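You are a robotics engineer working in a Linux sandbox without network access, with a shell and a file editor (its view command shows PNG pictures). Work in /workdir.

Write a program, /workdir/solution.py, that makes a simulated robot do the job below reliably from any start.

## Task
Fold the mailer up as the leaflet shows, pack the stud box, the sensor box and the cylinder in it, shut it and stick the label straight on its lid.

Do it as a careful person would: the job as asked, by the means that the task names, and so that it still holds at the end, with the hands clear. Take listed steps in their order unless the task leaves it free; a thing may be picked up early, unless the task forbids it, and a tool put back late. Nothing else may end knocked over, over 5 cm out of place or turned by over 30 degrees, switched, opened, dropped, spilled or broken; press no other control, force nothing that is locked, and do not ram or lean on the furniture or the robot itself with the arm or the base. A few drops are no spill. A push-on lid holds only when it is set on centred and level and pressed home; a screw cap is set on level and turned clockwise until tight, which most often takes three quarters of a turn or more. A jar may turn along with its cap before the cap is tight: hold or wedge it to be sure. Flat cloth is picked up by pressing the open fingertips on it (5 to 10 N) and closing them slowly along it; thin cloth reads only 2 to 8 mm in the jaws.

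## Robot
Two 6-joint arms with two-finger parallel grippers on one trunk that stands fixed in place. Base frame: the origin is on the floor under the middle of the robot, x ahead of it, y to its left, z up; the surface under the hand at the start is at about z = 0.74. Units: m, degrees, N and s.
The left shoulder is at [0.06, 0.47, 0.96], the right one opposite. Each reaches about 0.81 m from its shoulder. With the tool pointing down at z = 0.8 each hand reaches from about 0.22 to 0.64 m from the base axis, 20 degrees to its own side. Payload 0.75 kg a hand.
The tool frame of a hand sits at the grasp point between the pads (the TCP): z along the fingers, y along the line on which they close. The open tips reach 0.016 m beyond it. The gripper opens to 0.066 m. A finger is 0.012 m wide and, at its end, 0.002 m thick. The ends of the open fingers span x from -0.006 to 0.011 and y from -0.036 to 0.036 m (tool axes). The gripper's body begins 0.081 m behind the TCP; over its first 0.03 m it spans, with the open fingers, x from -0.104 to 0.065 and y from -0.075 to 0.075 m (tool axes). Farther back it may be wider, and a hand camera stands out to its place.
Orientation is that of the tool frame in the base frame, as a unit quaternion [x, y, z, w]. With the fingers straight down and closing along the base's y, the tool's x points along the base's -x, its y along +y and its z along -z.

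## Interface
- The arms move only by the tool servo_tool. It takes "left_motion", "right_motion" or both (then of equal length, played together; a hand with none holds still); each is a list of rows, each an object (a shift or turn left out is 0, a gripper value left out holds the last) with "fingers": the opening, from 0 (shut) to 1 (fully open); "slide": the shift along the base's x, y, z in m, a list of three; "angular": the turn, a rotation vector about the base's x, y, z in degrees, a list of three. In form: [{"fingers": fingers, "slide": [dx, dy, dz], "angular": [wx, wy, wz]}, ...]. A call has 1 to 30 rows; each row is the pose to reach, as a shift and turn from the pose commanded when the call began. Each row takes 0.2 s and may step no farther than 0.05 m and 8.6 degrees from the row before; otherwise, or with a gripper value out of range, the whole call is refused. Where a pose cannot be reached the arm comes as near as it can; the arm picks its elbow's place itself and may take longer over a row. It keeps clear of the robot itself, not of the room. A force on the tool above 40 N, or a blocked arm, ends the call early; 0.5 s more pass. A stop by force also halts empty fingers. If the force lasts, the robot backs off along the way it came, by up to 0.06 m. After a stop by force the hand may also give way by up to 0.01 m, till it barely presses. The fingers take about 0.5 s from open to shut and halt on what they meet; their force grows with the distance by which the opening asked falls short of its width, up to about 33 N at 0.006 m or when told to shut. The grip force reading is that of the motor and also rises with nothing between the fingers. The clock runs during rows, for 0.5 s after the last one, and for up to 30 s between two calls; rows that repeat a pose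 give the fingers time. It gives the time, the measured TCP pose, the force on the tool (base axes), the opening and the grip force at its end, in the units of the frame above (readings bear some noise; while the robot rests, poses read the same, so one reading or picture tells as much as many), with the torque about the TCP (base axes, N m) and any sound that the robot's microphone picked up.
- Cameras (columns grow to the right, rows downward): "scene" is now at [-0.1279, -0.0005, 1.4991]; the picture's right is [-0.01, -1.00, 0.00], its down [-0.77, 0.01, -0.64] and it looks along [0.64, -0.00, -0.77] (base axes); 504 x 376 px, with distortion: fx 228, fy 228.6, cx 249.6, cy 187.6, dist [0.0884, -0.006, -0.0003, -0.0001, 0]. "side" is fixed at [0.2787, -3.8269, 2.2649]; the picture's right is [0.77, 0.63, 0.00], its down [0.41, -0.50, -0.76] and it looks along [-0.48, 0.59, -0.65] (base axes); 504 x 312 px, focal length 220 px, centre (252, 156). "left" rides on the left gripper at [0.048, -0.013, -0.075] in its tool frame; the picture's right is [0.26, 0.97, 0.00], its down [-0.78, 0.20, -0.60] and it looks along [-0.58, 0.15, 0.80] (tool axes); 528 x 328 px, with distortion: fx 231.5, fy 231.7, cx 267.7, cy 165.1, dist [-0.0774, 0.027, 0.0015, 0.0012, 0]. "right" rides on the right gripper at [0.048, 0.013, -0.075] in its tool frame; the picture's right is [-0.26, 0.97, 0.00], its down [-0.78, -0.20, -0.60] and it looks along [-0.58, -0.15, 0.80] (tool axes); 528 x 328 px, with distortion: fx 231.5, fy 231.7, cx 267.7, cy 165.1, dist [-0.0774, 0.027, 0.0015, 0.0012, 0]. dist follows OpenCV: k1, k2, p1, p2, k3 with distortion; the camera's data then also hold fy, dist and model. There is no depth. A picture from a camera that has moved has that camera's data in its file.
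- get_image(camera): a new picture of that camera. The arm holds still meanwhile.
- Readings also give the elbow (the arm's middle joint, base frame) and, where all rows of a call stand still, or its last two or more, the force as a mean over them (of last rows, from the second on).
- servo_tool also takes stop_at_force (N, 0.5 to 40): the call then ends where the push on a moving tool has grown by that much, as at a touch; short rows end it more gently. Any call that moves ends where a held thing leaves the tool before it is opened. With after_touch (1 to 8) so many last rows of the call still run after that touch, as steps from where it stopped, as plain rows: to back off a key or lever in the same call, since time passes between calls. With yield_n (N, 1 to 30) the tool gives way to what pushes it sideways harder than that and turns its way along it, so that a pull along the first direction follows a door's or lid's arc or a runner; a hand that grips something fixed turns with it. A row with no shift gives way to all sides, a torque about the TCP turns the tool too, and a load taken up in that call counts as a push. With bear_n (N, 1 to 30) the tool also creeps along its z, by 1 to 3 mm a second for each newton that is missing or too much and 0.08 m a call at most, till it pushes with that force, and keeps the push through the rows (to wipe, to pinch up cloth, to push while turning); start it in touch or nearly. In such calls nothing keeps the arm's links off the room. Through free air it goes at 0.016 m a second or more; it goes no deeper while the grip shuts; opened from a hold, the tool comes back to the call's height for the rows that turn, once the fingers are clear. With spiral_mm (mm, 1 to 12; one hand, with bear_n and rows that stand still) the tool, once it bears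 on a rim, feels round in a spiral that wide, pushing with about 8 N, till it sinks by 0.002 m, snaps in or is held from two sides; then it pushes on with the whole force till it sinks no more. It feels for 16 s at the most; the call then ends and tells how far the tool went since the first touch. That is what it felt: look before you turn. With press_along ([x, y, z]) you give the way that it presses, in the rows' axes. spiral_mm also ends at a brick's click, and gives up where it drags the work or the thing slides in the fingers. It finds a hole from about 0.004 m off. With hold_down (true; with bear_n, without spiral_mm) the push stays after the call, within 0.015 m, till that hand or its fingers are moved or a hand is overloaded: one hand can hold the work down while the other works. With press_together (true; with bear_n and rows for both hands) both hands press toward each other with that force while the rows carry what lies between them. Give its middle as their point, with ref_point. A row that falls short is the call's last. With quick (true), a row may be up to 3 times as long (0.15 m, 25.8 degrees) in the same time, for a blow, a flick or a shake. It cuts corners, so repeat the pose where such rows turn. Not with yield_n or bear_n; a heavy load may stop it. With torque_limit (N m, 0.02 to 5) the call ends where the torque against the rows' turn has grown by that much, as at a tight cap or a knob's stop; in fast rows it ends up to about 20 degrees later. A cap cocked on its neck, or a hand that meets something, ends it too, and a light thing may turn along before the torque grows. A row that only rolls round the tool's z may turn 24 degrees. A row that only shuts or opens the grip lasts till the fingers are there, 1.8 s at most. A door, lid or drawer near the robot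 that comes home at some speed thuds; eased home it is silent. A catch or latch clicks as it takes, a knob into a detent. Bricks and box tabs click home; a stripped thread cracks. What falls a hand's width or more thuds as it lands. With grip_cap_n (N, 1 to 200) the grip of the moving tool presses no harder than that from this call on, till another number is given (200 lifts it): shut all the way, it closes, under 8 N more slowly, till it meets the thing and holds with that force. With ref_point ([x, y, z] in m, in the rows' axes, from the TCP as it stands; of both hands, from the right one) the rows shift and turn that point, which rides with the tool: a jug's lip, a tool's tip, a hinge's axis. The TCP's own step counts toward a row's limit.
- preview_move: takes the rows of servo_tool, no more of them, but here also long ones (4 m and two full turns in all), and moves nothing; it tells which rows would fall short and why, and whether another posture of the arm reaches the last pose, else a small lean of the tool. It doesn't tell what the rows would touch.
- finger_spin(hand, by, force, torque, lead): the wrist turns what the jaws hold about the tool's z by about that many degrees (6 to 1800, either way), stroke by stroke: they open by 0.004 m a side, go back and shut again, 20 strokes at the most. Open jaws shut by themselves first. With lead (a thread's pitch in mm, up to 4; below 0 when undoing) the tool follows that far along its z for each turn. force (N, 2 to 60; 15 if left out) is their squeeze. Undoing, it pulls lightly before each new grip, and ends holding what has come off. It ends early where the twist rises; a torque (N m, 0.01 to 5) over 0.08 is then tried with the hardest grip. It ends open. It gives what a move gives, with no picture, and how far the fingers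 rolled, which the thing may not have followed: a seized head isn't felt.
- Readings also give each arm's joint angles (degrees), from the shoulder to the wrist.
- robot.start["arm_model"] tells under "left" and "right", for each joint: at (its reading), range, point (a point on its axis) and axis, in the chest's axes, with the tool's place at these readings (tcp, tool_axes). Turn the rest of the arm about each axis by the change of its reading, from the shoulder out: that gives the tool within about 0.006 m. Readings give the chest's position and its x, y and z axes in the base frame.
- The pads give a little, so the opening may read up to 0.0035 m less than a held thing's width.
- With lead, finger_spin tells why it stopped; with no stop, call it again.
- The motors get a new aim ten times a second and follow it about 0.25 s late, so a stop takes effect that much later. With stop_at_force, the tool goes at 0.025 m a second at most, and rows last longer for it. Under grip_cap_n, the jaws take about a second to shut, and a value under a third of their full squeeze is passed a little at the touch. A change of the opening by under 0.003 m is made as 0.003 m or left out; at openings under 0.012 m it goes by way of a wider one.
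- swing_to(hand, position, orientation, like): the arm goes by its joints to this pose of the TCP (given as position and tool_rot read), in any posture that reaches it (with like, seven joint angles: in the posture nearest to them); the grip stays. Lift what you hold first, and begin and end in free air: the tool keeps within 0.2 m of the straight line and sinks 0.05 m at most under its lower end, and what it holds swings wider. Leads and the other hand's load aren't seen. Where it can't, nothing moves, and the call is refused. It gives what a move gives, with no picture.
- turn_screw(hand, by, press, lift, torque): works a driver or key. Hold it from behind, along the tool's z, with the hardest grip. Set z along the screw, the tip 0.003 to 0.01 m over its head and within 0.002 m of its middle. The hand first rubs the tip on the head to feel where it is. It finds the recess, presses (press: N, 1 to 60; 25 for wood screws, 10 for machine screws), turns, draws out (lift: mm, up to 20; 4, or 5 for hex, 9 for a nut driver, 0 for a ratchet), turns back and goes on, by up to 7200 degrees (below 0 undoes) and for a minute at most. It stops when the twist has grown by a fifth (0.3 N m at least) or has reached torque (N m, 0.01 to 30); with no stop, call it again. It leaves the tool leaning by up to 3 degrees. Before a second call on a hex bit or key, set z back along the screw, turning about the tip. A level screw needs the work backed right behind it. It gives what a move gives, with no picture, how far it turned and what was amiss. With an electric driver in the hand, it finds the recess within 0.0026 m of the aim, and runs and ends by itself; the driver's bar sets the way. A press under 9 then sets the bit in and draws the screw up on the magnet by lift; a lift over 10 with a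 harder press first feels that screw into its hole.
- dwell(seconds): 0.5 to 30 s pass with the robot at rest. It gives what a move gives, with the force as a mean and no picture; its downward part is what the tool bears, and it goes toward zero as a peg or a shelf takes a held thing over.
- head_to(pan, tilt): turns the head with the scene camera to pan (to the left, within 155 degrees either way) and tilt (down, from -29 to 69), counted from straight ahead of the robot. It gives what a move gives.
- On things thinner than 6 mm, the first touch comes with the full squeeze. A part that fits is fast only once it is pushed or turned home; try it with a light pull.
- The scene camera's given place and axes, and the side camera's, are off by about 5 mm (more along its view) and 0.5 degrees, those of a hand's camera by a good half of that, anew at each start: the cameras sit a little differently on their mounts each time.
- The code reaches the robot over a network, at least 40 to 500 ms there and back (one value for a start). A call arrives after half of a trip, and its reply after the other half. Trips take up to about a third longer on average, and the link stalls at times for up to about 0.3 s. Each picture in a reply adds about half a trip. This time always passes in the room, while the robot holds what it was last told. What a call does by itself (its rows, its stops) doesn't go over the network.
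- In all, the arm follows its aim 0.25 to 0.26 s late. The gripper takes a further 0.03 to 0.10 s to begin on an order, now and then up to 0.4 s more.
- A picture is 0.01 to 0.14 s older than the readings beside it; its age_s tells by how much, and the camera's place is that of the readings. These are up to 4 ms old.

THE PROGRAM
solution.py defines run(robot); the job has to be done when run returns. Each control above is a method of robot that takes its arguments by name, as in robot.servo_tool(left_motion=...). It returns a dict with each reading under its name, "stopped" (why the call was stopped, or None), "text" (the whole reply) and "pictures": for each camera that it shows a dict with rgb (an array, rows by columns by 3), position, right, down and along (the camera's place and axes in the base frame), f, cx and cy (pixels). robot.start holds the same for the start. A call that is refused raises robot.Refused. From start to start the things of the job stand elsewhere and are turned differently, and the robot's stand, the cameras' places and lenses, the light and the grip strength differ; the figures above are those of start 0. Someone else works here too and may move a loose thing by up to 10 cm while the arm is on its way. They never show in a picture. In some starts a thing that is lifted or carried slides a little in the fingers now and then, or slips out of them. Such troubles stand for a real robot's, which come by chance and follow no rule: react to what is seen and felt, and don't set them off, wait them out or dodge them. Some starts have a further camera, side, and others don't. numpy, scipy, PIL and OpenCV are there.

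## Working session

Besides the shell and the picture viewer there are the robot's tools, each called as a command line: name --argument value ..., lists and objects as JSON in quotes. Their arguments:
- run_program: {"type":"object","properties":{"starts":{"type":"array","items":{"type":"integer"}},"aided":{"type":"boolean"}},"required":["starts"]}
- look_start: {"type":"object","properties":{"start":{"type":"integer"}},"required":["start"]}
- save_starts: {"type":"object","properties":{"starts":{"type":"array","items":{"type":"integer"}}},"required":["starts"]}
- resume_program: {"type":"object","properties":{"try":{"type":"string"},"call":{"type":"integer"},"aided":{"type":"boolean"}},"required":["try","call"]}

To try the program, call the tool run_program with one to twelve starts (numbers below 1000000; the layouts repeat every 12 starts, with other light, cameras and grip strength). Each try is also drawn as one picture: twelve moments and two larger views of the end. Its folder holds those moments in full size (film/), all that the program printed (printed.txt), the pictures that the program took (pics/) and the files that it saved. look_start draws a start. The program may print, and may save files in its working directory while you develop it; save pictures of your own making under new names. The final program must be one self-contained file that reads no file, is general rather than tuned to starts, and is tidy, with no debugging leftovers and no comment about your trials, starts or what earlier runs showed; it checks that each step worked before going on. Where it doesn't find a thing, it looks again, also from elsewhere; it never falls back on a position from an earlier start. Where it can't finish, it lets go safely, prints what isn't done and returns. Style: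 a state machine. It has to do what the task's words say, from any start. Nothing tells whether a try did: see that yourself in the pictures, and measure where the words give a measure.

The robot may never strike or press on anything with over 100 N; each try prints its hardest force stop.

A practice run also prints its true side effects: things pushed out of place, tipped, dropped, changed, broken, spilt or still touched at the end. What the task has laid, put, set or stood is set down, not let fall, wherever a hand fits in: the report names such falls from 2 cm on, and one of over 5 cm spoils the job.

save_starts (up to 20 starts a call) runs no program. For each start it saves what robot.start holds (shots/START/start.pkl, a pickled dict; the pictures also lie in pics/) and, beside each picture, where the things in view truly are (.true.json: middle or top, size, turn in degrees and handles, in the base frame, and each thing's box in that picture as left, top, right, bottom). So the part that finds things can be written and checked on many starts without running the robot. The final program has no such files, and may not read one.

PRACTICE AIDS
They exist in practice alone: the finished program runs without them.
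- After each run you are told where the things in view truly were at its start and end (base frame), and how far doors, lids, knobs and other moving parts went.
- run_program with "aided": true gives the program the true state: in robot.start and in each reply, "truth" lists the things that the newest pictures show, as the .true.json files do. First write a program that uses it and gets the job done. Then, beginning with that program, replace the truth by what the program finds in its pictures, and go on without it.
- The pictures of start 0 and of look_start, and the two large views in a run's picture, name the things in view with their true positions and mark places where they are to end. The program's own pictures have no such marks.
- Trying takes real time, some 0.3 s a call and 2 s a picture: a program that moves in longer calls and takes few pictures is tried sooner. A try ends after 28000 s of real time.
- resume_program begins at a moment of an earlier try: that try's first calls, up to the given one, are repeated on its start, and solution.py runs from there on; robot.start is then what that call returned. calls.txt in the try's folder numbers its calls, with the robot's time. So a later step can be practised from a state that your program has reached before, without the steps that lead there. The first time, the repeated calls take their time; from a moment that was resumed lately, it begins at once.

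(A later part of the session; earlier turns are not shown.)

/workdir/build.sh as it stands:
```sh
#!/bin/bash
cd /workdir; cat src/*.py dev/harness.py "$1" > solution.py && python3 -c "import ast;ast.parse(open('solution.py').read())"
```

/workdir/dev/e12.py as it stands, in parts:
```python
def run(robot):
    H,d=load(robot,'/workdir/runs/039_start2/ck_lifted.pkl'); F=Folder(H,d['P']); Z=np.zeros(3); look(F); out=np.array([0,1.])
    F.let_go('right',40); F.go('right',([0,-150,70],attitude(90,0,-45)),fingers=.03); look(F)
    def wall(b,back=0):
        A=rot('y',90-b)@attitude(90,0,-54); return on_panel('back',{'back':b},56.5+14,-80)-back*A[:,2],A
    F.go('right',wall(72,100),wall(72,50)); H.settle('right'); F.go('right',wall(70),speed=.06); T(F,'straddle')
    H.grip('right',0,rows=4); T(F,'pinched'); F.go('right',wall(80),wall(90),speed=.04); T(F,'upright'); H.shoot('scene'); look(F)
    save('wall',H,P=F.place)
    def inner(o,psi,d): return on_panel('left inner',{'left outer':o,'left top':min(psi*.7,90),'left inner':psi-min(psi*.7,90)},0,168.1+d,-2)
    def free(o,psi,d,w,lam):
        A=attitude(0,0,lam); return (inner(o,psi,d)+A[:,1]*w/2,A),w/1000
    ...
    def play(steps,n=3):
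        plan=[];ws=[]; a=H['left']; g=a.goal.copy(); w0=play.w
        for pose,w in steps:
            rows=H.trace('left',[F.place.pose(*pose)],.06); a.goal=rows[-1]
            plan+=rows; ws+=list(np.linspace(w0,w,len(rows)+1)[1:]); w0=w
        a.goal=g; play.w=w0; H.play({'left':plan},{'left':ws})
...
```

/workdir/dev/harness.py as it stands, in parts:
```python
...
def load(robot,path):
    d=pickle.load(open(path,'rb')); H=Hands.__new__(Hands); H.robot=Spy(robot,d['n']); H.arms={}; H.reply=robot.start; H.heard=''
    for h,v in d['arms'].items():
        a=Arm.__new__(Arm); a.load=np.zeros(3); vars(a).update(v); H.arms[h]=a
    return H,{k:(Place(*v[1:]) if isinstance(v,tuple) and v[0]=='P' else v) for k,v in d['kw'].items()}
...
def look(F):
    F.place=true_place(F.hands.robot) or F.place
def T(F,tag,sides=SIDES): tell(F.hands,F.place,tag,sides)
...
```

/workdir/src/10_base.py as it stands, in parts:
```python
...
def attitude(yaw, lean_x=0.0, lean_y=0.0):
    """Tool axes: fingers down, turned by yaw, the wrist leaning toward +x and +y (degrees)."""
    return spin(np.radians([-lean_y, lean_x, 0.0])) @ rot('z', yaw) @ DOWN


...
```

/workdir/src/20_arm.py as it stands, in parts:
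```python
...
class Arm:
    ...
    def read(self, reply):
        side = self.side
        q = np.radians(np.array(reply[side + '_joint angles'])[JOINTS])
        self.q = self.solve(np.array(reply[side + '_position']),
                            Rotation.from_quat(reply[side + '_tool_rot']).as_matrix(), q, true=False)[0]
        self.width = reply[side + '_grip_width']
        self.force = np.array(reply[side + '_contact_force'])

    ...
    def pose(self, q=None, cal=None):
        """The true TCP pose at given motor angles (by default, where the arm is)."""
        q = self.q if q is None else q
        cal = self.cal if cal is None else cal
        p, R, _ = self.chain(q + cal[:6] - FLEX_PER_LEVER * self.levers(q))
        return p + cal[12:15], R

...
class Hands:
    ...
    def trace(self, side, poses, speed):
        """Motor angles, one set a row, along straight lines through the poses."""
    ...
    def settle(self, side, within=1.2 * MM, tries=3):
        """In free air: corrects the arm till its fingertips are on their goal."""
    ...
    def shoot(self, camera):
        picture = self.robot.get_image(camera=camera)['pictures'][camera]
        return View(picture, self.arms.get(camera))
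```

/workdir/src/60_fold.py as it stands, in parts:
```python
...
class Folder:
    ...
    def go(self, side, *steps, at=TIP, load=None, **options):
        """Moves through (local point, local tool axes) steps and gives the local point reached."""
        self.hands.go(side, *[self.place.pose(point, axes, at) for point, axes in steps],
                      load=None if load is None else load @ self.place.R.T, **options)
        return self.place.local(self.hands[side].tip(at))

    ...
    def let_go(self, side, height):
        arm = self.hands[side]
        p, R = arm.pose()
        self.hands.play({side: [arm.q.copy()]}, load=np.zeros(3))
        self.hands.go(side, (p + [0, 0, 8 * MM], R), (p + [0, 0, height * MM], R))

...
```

resume_program --try "039_start2" --call 155 --aided true

```text
start 2: the program ran to its end; ended at 361 s after 24 calls; force stops 0; side effects: spares box back is still touched; spares box right back ear is still touched; spares box left inner is still touched; picture: runs/043_start2/film.png
truly, at the start (base frame, m): mailer middle [0.291, 0.009, 0.741], turned -95.0 degrees; stud box middle [0.233, 0.347, 0.749], turned -79.0 degrees; mailer inside top [0.295, 0.008, 0.743], turned -95.0 degrees; sensor box middle [0.373, 0.317, 0.748], turned -90.0 degrees; cylinder middle [0.52, 0.319, 0.748], turned 50.0 degrees; label middle [0.449, -0.286, 0.815], turned -99.0 degrees; mailer back wall middle [0.379, 0.0, 0.741], turned to -0.0 degrees (shut 90.0, open 0.0); mailer right outer wall middle [0.279, -0.121, 0.741], turned to -0.0 degrees (shut 90.0, open 0.0); mailer front wall middle [0.204, 0.017, 0.741], turned to 0.0 degrees (shut 90.0, open 0.0); mailer right back ear middle [0.366, -0.119, 0.741],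 turned to 0.0 degrees (shut 90.0, open 0.0); mailer right wall top middle [0.276, -0.155, 0.741], turned to 0.0 degrees (shut 90.0, open 0.0); mailer right inner wall middle [0.272, -0.189, 0.741], turned to 0.0 degrees (shut 90.0, open 0.0); mailer left outer wall middle [0.303, 0.138, 0.741], turned to -0.0 degrees (shut 90.0, open 0.0); mailer lid middle [0.465, -0.008, 0.741], turned to -0.0 degrees (shut 90.0, open 0.0); mailer left back ear middle [0.389, 0.12, 0.741], turned to 0.0 degrees (shut 90.0, open 0.0); mailer left front ear middle [0.216, 0.136, 0.741], turned to -0.0 degrees (shut 90.0, open 0.0)
truly, at the end (base frame, m): mailer middle [0.386, 0.036, 0.743], turned -94.0 degrees; stud box middle [0.233, 0.347, 0.749], turned -79.0 degrees; mailer inside top [0.39, 0.036, 0.745], turned -94.0 degrees; sensor box middle [0.373, 0.316, 0.748], turned -90.0 degrees; cylinder middle [0.52, 0.319, 0.748], turned 50.0 degrees; label middle [0.449, -0.286, 0.815], turned -99.0 degrees; mailer left wall top middle [0.394, 0.134, 0.807], turned to 43.9 degrees (shut 90.0, open 0.0); mailer left inner wall middle [0.393, 0.117, 0.782], turned to 110.5 degrees (shut 90.0, open 0.0); mailer left outer wall middle [0.394, 0.135, 0.773], turned to 89.3 degrees (shut 90.0, open 0.0); mailer right back ear middle [0.435, -0.087, 0.775], turned to -4.1 degrees (shut 90.0, open 0.0); mailer left back ear middle [0.425, 0.129, 0.772], turned to 89.5 degrees (shut 90.0, open 0.0); mailer left front ear middle [0.356, 0.135, 0.776], turned to 89.3 degrees (shut 90.0, open 0.0); mailer right outer wall middle [0.376, -0.093, 0.745], turned to -0.0 degrees (shut 90.0, open 0.0); mailer right lid wing middle [0.475, -0.08, 0.845], turned to 1.4 degrees (shut 90.0, open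 0.0); mailer right wall top middle [0.374, -0.128, 0.745], turned to 0.2 degrees (shut 90.0, open 0.0); mailer back wall middle [0.443, 0.032, 0.775], turned to 90.3 degrees (shut 90.0, open 0.0)
truly, parts that move: mailer back wall turns from 90 (shut) to 0 (open) degrees: -0 at the start, -0 to 90.3 on the way, 90.3 at the end; mailer right outer wall turns from 90 (shut) to 0 (open) degrees: -0 at the start, -0.1 to -0 on the way, -0 at the end; mailer front wall turns from 90 (shut) to 0 (open) degrees: 0 at the start, 0 to 75.6 on the way, 75.6 at the end; mailer right back ear turns from 90 (shut) to 0 (open) degrees: 0 at the start, -13.2 to 0 on the way, -4.1 at the end; mailer right wall top turns from 90 (shut) to 0 (open) degrees: 0 at the start, 0 to 0.2 on the way, 0.2 at the end; mailer right inner wall turns from 90 (shut) to 0 (open) degrees: 0 at the start, -0.1 to 0 on the way, -0.1 at the end; mailer left outer wall turns from 90 (shut) to 0 (open) degrees: -0 at the start, -0 to 90.4 on the way, 89.3 at the end; mailer lid turns from 90 (shut) to 0 (open) degrees: -0 at the start, -0 to -0 on the way, -0 at the end
162 straddle m(2,5,2,a3,t0) B=68 Lbe=80 Li=7 Lt=21 Rbe=-13 | l(-1,207,66)e(-1,2,-0)f(2,-1,-3)w42 r(61,-80,15)e(-1,0,1)f(-4,-3,3)w30
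163 pinched m(-1,10,2,a1,t0) B=69 Lbe=80 Lfe=83 Li=7 Lt=21 Rbe=-3 | l(-1,207,66)e(-1,2,0)f(2,-1,-2)w42 r(60,-78,15)e(-1,2,0)f(-4,-3,2)w2
164 upright m(0,10,2,a1,t0) B=89 Lbe=80 Li=7 Lt=21 Rbe=-4 | l(-1,207,66)e(-1,2,0)f(2,-1,-2)w42 r(56,-78,17)e(-1,2,1)f(4,3,-3)w2
checkpoint wall at call 165
166 low m(0,0,2,a0,t0) B=89 Li=7 Lt=21 Rbe=-3 Rfe=-12 | l(-0,241,17)e(-0,1,-1)f(-3,1,3)w0
167 (0, 60, 28, 0, 50) m(2,-2,2,a0,t0) B=90 Lbe=80 Lfe=83 Li=14 Lo=7 Lt=37 Rbe=-3 | l(2,182,30)e(2,0,1)f(-0,1,-2)w0
168 (30, 60, 28, 0, 52) m(2,-1,2,a-1,t1) B=88 Lbe=82 Lfe=83 Li=14 Lo=32 Lt=38 Rbe=-3 Rw=2 | l(2,157,67)e(2,0,-1)f(0,1,-3)w0
169 (60, 60, 28, 35, 55) m(2,-1,3,a-1,t1) B=88 Lbe=87 Lfe=83 Li=14 Lo=62 Lt=38 Rbe=-3 Rw=2 | l(1,127,73)e(1,1,-0)f(-4,3,3)w35
170 (88, 62, 28, 60, 55) m(2,-1,2,a-1,t1) B=89 Lbe=89 Lfe=88 Li=16 Lo=86 Lt=44 Rbe=-3 Rw=2 | l(1,89,62)e(1,-1,1)f(-4,2,4)w61
checkpoint up at call 171
172 (90, 31) m(2,-1,3,a-1,t1) B=89 Lbe=90 Lfe=97 Li=22 Lo=90 Lt=61 Rbe=-3 Rw=2 | l(2,81,56)e(2,-0,3)f(-1,2,0)w51 r(54,-91,17)e(-0,0,2)f(1,-1,-3)w2
173 (120, 34) m(2,-1,3,a-1,t1) B=90 Lbe=90 Lfe=97 Li=53 Lo=90 Lt=62 Rbe=-4 Rw=2 | l(3,79,48)e(3,-2,5)f(-3,3,5)w42 r(54,-91,17)e(-0,0,2)f(3,1,-2)w2
174 (150, 38) m(2,-1,3,a-1,t1) B=90 Lbe=90 Lfe=93 Li=93 Lo=90 Lt=52 Rbe=-4 | l(3,83,40)e(3,-3,8)f(-4,4,6)w28 r(54,-91,17)e(-0,-0,2)f(1,1,-2)w2
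175 (170, 38) m(3,-2,3,a-1,t1) B=90 Lbe=90 Lfe=89 Li=110 Lo=89 Lt=47 Rbe=-3 | l(4,87,39)e(4,-5,11)f(3,-5,9)w20 r(55,-92,18)e(0,-1,2)f(2,0,-3)w2
176 (180, 38) m(3,-2,3,a-1,t1) B=90 Lbe=90 Lfe=89 Li=115 Lo=90 Lt=47 Rbe=-4 | l(4,88,39)e(4,-7,12)f(3,-7,6)w17 r(55,-92,18)e(0,-1,2)f(2,1,-3)w2
177 pinch m(3,-2,3,a-1,t1) B=90 Lbe=90 Lfe=89 Li=116 Lo=90 Lt=48 Rbe=-4 | l(4,89,39)e(4,-6,12)f(3,-5,6)w16
179 open m(2,0,3,a-1,t1) B=90 Lbe=90 Lfe=89 Li=111 Lo=89 Lt=44 Rbe=-4 | l(4,91,38)e(4,-4,11)f(4,-4,1)w30
checkpoint rolled at call 179
```

```bash
cd /workdir && python3 - <<'E'
s=open('dev/e12.py').read()
a=s.index("    F.let_go('right',40)"); b=s.index("    def inner(o,")
s=s[:a]+"""    A=attitude(-90,-25,20)
    F.go('left',([-40,200,100],A),([-95,60,100],A),fingers=0); F.go('left',([-90,50,50],A)); T(F,'at',['left'])
    F.go('left',([-56,50,50],A),speed=.06); H.shoot('scene'); T(F,'nudged',['left']); F.go('left',([-85,50,55],A),speed=.06); H.shoot('scene'); T(F,'off',['left'])
    F.go('left',([-90,70,100],A),([-40,200,100],A))
"""+s[b:]
s=s.replace("039_start2/ck_lifted","043_start2/ck_wall")
open('dev/e12.py','w').write(s)
E
./build.sh dev/e12.py
```

```text
(no output)
```

resume_program --try "043_start2" --call 165 --aided true

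```text
start 2: the program ran to its end; ended at 380 s after 21 calls; force stops 0; side effects: spares box back is still touched; spares box right back ear is still touched; spares box left inner is still touched; picture: runs/044_start2/film.png
truly, at the start (base frame, m): mailer middle [0.291, 0.009, 0.741], turned -95.0 degrees; stud box middle [0.233, 0.347, 0.749], turned -79.0 degrees; mailer inside top [0.295, 0.008, 0.743], turned -95.0 degrees; sensor box middle [0.373, 0.317, 0.748], turned -90.0 degrees; cylinder middle [0.52, 0.319, 0.748], turned 50.0 degrees; label middle [0.449, -0.286, 0.815], turned -99.0 degrees; mailer back wall middle [0.379, 0.0, 0.741], turned to -0.0 degrees (shut 90.0, open 0.0); mailer right outer wall middle [0.279, -0.121, 0.741], turned to -0.0 degrees (shut 90.0, open 0.0); mailer front wall middle [0.204, 0.017, 0.741], turned to 0.0 degrees (shut 90.0, open 0.0); mailer right back ear middle [0.366, -0.119, 0.741], turned to 0.0 degrees (shut 90.0, open 0.0); mailer right wall top middle [0.276, -0.155, 0.741], turned to 0.0 degrees (shut 90.0, open 0.0); mailer right inner wall middle [0.272, -0.189, 0.741], turned to 0.0 degrees (shut 90.0, open 0.0); mailer left outer wall middle [0.303, 0.138, 0.741], turned to -0.0 degrees (shut 90.0, open 0.0); mailer lid middle [0.465, -0.008, 0.741], turned to -0.0 degrees (shut 90.0, open 0.0); mailer left back ear middle [0.389, 0.12, 0.741], turned to 0.0 degrees (shut 90.0, open 0.0); mailer left front ear middle [0.216, 0.136, 0.741], turned to -0.0 degrees (shut 90.0, open 0.0)
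truly, at the end (base frame, m): mailer middle [0.389, 0.036, 0.744], turned -95.0 degrees; stud box middle [0.233, 0.347, 0.749], turned -79.0 degrees; mailer inside top [0.393, 0.036, 0.745], turned -95.0 degrees; sensor box middle [0.373, 0.316, 0.748], turned -90.0 degrees; cylinder middle [0.52, 0.319, 0.748], turned 50.0 degrees; label middle [0.449, -0.286, 0.815], turned -99.0 degrees; mailer left wall top middle [0.398, 0.133, 0.805], turned to 90.4 degrees (shut 90.0, open 0.0); mailer left inner wall middle [0.396, 0.115, 0.777], turned to 64.4 degrees (shut 90.0, open 0.0); mailer left outer wall middle [0.398, 0.135, 0.773], turned to 88.7 degrees (shut 90.0, open 0.0); mailer right back ear middle [0.437, -0.088, 0.777], turned to -4.7 degrees (shut 90.0, open 0.0); mailer left back ear middle [0.429, 0.129, 0.772], turned to 89.4 degrees (shut 90.0, open 0.0); mailer left front ear middle [0.364, 0.134, 0.773], turned to 89.3 degrees (shut 90.0, open 0.0); mailer right outer wall middle [0.378, -0.094, 0.747], turned to -0.0 degrees (shut 90.0, open 0.0); mailer right lid wing middle [0.476, -0.08, 0.847], turned to 1.4 degrees (shut 90.0, open 0.0); mailer right wall top middle [0.375, -0.128, 0.748], turned to 0.2 degrees (shut 90.0, open 0.0); mailer back wall middle [0.445, 0.032, 0.776], turned to 90.4 degrees (shut 90.0, open 0.0)
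truly, parts that move: mailer back wall turns from 90 (shut) to 0 (open) degrees: -0 at the start, -0 to 90.4 on the way, 90.4 at the end; mailer right outer wall turns from 90 (shut) to 0 (open) degrees: -0 at the start, -0.1 to -0 on the way, -0 at the end; mailer front wall turns from 90 (shut) to 0 (open) degrees: 0 at the start, 0 to 92.4 on the way, 86.9 at the end; mailer right back ear turns from 90 (shut) to 0 (open) degrees: 0 at the start, -13.2 to 0 on the way, -4.7 at the end; mailer right wall top turns from 90 (shut) to 0 (open) degrees: 0 at the start, 0 to 0.2 on the way, 0.2 at the end; mailer right inner wall turns from 90 (shut) to 0 (open) degrees: 0 at the start, -0.1 to 0 on the way, -0.1 at the end; mailer left outer wall turns from 90 (shut) to 0 (open) degrees: -0 at the start, -0 to 90.4 on the way, 88.7 at the end; mailer lid turns from 90 (shut) to 0 (open) degrees: -0 at the start, -49.1 to -0 on the way, -49.1 at the end
167 at m(1,0,2,a-1,t1) B=89 F=76 Lfe=83 Rbe=-4 Rfe=-12 lid=-49 | l(-90,49,51)e(0,-1,1)f(-1,4,2)w0
169 nudged m(2,0,3,a-1,t1) B=90 F=92 Lbe=80 Lfe=83 Rbe=-4 Rfe=-12 | l(-57,50,50)e(-1,-0,0)f(-4,3,3)w0
171 off m(3,0,3,a-1,t1) B=90 F=87 Lfe=83 Rbe=-4 Rfe=-12 lid=-49 | l(-84,49,55)e(1,-1,0)f(3,-3,-3)w0
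173 low m(4,1,3,a-2,t1) B=90 Li=7 Lt=21 Rbe=-4 Rfe=-12 | l(-0,241,18)e(-0,1,-0)f(-4,1,2)w0
174 (0, 60, 28, 0, 50) m(4,0,3,a-2,t1) B=90 Lbe=80 Lfe=83 Li=14 Lo=7 Lt=38 Rbe=-4 | l(1,183,28)e(1,1,-1)f(-3,2,-3)w0
175 (30, 60, 28, 0, 52) m(4,0,3,a-2,t1) B=88 Lbe=82 Lfe=83 Li=14 Lo=33 Lt=39 Rbe=-4 Rw=2 | l(1,157,65)e(1,0,-2)f(-0,2,-2)w0
176 (60, 60, 28, 35, 55) m(5,0,4,a-2,t1) B=88 Lbe=87 Lfe=85 Li=14 Lo=63 Lt=39 Rbe=-4 Rw=2 | l(1,126,74)e(1,0,1)f(-3,3,2)w35
177 (88, 62, 28, 60, 55) m(5,0,4,a-2,t1) B=89 Lbe=89 Lfe=89 Li=16 Lo=89 Lt=43 Rbe=-5 | l(1,88,63)e(1,-1,2)f(-3,3,3)w61
checkpoint up at call 178
179 (90, 31) m(5,0,4,a-2,t1) B=89 Lbe=90 Lfe=90 Li=18 Lo=90 Lt=67 Rbe=-5 | l(2,81,55)e(2,0,2)f(-1,2,-1)w53 r(55,-90,20)e(1,1,5)f(0,-1,-1)w2
180 (120, 34) m(5,0,4,a-2,t1) B=89 Lbe=90 Lfe=90 Li=19 Lo=90 Lt=96 Rbe=-5 | l(2,80,46)e(2,-1,3)f(-4,4,2)w41 r(55,-91,20)e(1,1,5)f(1,-1,-2)w2
181 (150, 38) m(5,-1,4,a-2,t1) B=90 Lbe=90 Lfe=90 Li=45 Lo=90 Lt=99 Rbe=-4 | l(2,83,37)e(2,-2,5)f(-5,3,4)w30 r(56,-91,20)e(1,-0,4)f(-0,-0,-2)w2
182 (170, 38) m(6,-3,4,a-2,t1) B=90 Lbe=90 Lfe=89 Li=63 Lo=89 Lt=98 Rbe=-4 | l(4,88,36)e(4,-4,8)f(3,-5,8)w19 r(57,-92,20)e(3,-1,4)f(1,-1,-2)w2
183 (180, 38) m(6,-2,4,a-2,t1) B=90 Lbe=90 Lfe=89 Li=69 Lo=89 Lt=93 Rbe=-4 | l(3,89,36)e(3,-6,9)f(4,-6,4)w18 r(56,-92,20)e(2,-1,4)f(1,-1,-3)w2
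184 pinch m(6,-2,4,a-2,t1) B=90 Lbe=90 Lfe=89 Li=70 Lo=89 Lt=93 Rbe=-4 | l(3,89,36)e(3,-6,9)f(2,-3,3)w17
186 open m(5,0,4,a-2,t1) B=90 Lbe=89 Lfe=89 Li=64 Lo=89 Lt=90 Rbe=-5 | l(3,91,35)e(3,-4,8)f(4,-4,2)w31
checkpoint rolled at call 186
```

```bash
cd /workdir
cat > dev/e13.py <<'E'
def run(robot):
    H,d=load(robot,'/workdir/runs/044_start2/ck_rolled.pkl'); F=Folder(H,d['P']); Z=np.zeros(3); look(F); A=attitude(0,0,0)
    H.shoot('right'); H['left'].slack[:]=0
    F.go('left',([0,84,42],A),fingers=.04); T(F,'a',['left'])
    for z in (25,15):
        F.go('left',([0,82,z],A),speed=.05); H.settle('left'); T(F,'down',['left'])
        H.play({'left':H.trace('left',[F.place.pose([0,95,z],A)],.012)},{'left':np.linspace(.036,0,6)}); T(F,'pinch',['left']); print(H.reply['left_finger_force'])
        H.shoot('right'); H.shoot('left')
        F.go('left',([0,82,z],A),fingers=.04); T(F,'open',['left'])
E
./build.sh dev/e13.py
```

```text
(no output)
```

resume_program --try "044_start2" --call 186 --aided true

```text
start 2: the program ran to its end; ended at 403 s after 16 calls; force stops 0; side effects: spares box back is still touched; spares box right back ear is still touched; picture: runs/045_start2/film.png
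truly, at the start (base frame, m): mailer middle [0.291, 0.009, 0.741], turned -95.0 degrees; stud box middle [0.233, 0.347, 0.749], turned -79.0 degrees; mailer inside top [0.295, 0.008, 0.743], turned -95.0 degrees; sensor box middle [0.373, 0.317, 0.748], turned -90.0 degrees; cylinder middle [0.52, 0.319, 0.748], turned 50.0 degrees; label middle [0.449, -0.286, 0.815], turned -99.0 degrees; mailer back wall middle [0.379, 0.0, 0.741], turned to -0.0 degrees (shut 90.0, open 0.0); mailer right outer wall middle [0.279, -0.121, 0.741], turned to -0.0 degrees (shut 90.0, open 0.0); mailer front wall middle [0.204, 0.017, 0.741], turned to 0.0 degrees (shut 90.0, open 0.0); mailer right back ear middle [0.366, -0.119, 0.741], turned to 0.0 degrees (shut 90.0, open 0.0); mailer right wall top middle [0.276, -0.155, 0.741], turned to 0.0 degrees (shut 90.0, open 0.0); mailer right inner wall middle [0.272, -0.189, 0.741], turned to 0.0 degrees (shut 90.0, open 0.0); mailer left outer wall middle [0.303, 0.138, 0.741], turned to -0.0 degrees (shut 90.0, open 0.0); mailer lid middle [0.465, -0.008, 0.741], turned to -0.0 degrees (shut 90.0, open 0.0); mailer left back ear middle [0.389, 0.12, 0.741], turned to 0.0 degrees (shut 90.0, open 0.0); mailer left front ear middle [0.216, 0.136, 0.741], turned to -0.0 degrees (shut 90.0, open 0.0)
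truly, at the end (base frame, m): mailer middle [0.39, 0.037, 0.745], turned -95.0 degrees; stud box middle [0.233, 0.347, 0.749], turned -79.0 degrees; mailer inside top [0.394, 0.037, 0.747], turned -95.0 degrees; sensor box middle [0.373, 0.316, 0.748], turned -90.0 degrees; cylinder middle [0.52, 0.319, 0.748], turned 50.0 degrees; label middle [0.449, -0.286, 0.815], turned -99.0 degrees; mailer left inner wall middle [0.398, 0.129, 0.778], turned to 108.9 degrees (shut 90.0, open 0.0); mailer left outer wall middle [0.398, 0.136, 0.775], turned to 89.8 degrees (shut 90.0, open 0.0); mailer right back ear middle [0.437, -0.087, 0.779], turned to -5.7 degrees (shut 90.0, open 0.0); mailer left front ear middle [0.365, 0.136, 0.774], turned to 89.5 degrees (shut 90.0, open 0.0); mailer left wall top middle [0.397, 0.133, 0.807], turned to 69.6 degrees (shut 90.0, open 0.0); mailer right outer wall middle [0.378, -0.092, 0.748], turned to -0.0 degrees (shut 90.0, open 0.0); mailer right lid wing middle [0.476, -0.079, 0.849], turned to 1.4 degrees (shut 90.0, open 0.0); mailer right wall top middle [0.375, -0.127, 0.748], turned to 0.2 degrees (shut 90.0, open 0.0); mailer back wall middle [0.446, 0.033, 0.778], turned to 89.8 degrees (shut 90.0, open 0.0); mailer front wall middle [0.331, 0.043, 0.775], turned to 85.8 degrees (shut 90.0, open 0.0)
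truly, parts that move: mailer back wall turns from 90 (shut) to 0 (open) degrees: -0 at the start, -0 to 90.5 on the way, 89.8 at the end; mailer right outer wall turns from 90 (shut) to 0 (open) degrees: -0 at the start, -0 to -0 on the way, -0 at the end; mailer front wall turns from 90 (shut) to 0 (open) degrees: 0 at the start, 0 to 92.4 on the way, 85.8 at the end; mailer right back ear turns from 90 (shut) to 0 (open) degrees: 0 at the start, -5.8 to 0 on the way, -5.7 at the end; mailer right wall top turns from 90 (shut) to 0 (open) degrees: 0 at the start, 0 to 0.2 on the way, 0.2 at the end; mailer right inner wall turns from 90 (shut) to 0 (open) degrees: 0 at the start, -0.1 to 0 on the way, -0.1 at the end; mailer left outer wall turns from 90 (shut) to 0 (open) degrees: -0 at the start, -0 to 90.4 on the way, 89.8 at the end; mailer lid turns from 90 (shut) to 0 (open) degrees: -0 at the start, -49.1 to -0 on the way, -49.1 at the end
188 a m(1,1,4,a-1,t1) B=90 Lbe=89 Lfe=89 Li=52 Lo=86 Lt=81 Rbe=-5 | l(1,84,43)e(1,-0,1)f(-6,5,1)w40
192 down m(1,2,4,a-1,t1) B=90 Lbe=89 Lfe=89 Li=58 Lo=88 Lt=87 Rbe=-6 | l(1,82,26)e(0,-0,-0)f(-1,1,-2)w40
193 pinch m(4,-1,4,a-1,t2) B=90 Lbe=90 Lfe=90 Li=110 Lo=90 Lt=70 Rbe=-6 | l(4,94,30)e(4,-1,5)f(5,-6,2)w8
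22.5
196 open m(3,1,4,a-1,t2) B=90 Lbe=89 Lfe=89 Li=78 Lo=87 Lt=68 Rbe=-6 | l(1,81,27)e(1,-1,2)f(-5,5,1)w40
198 down m(2,1,5,a-1,t2) B=90 Lbe=89 Lfe=89 Li=81 Lo=88 Lt=71 Rbe=-6 | l(1,82,15)e(0,0,0)f(2,-2,0)w40
199 pinch m(1,1,5,a0,t1) B=90 Lbe=90 Lfe=90 Li=110 Lo=90 Lt=70 Rbe=-6 | l(-1,95,14)e(-1,-0,-1)f(4,-4,-1)w8
25.1
202 open m(1,1,5,a0,t2) B=90 Lbe=90 Lfe=90 Li=109 Lo=90 Lt=70 Rbe=-6 | l(-2,83,14)e(-2,1,-1)f(-4,5,0)w40
```

```bash
cd /workdir && ls && ls dev src runs | head -150
```

```text
build.sh
dev
mont.py
pics
runs
shots
solution.py
src
start0
dev:
c1.py
c2.py
c3.py
c4.py
c5.py
clear.py
e1.py
e10.py
e11.py
e12.py
e13.py
e2.py
e3.py
e4.py
e5.py
e6.py
e7.py
e8.py
e9.py
flat.py
harness.py
kin.py
lib.py

runs:
002_start0
003_start0
003_start11
003_start2
004_start11
004_start2
006_start2
007_start2
008_start2
009_start2
010_start2
011_start2
012_start2
013_start2
014_start2
015_start2
016_start2
017_start2
018_start2
019_start2
020_start2
021_start2
022_start2
023_start2
024_start2
025_start2
026_start2
027_start2
028_start2
029_start2
030_start2
031_start2
032_start2
033_start2
034_start2
035_start2
036_start2
037_start2
038_start2
039_start2
040_start2
041_start2
042_start2
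043_start2
044_start2
045_start2

src:
10_base.py
20_arm.py
25_box.py
30_view.py
40_survey.py
60_fold.py
```

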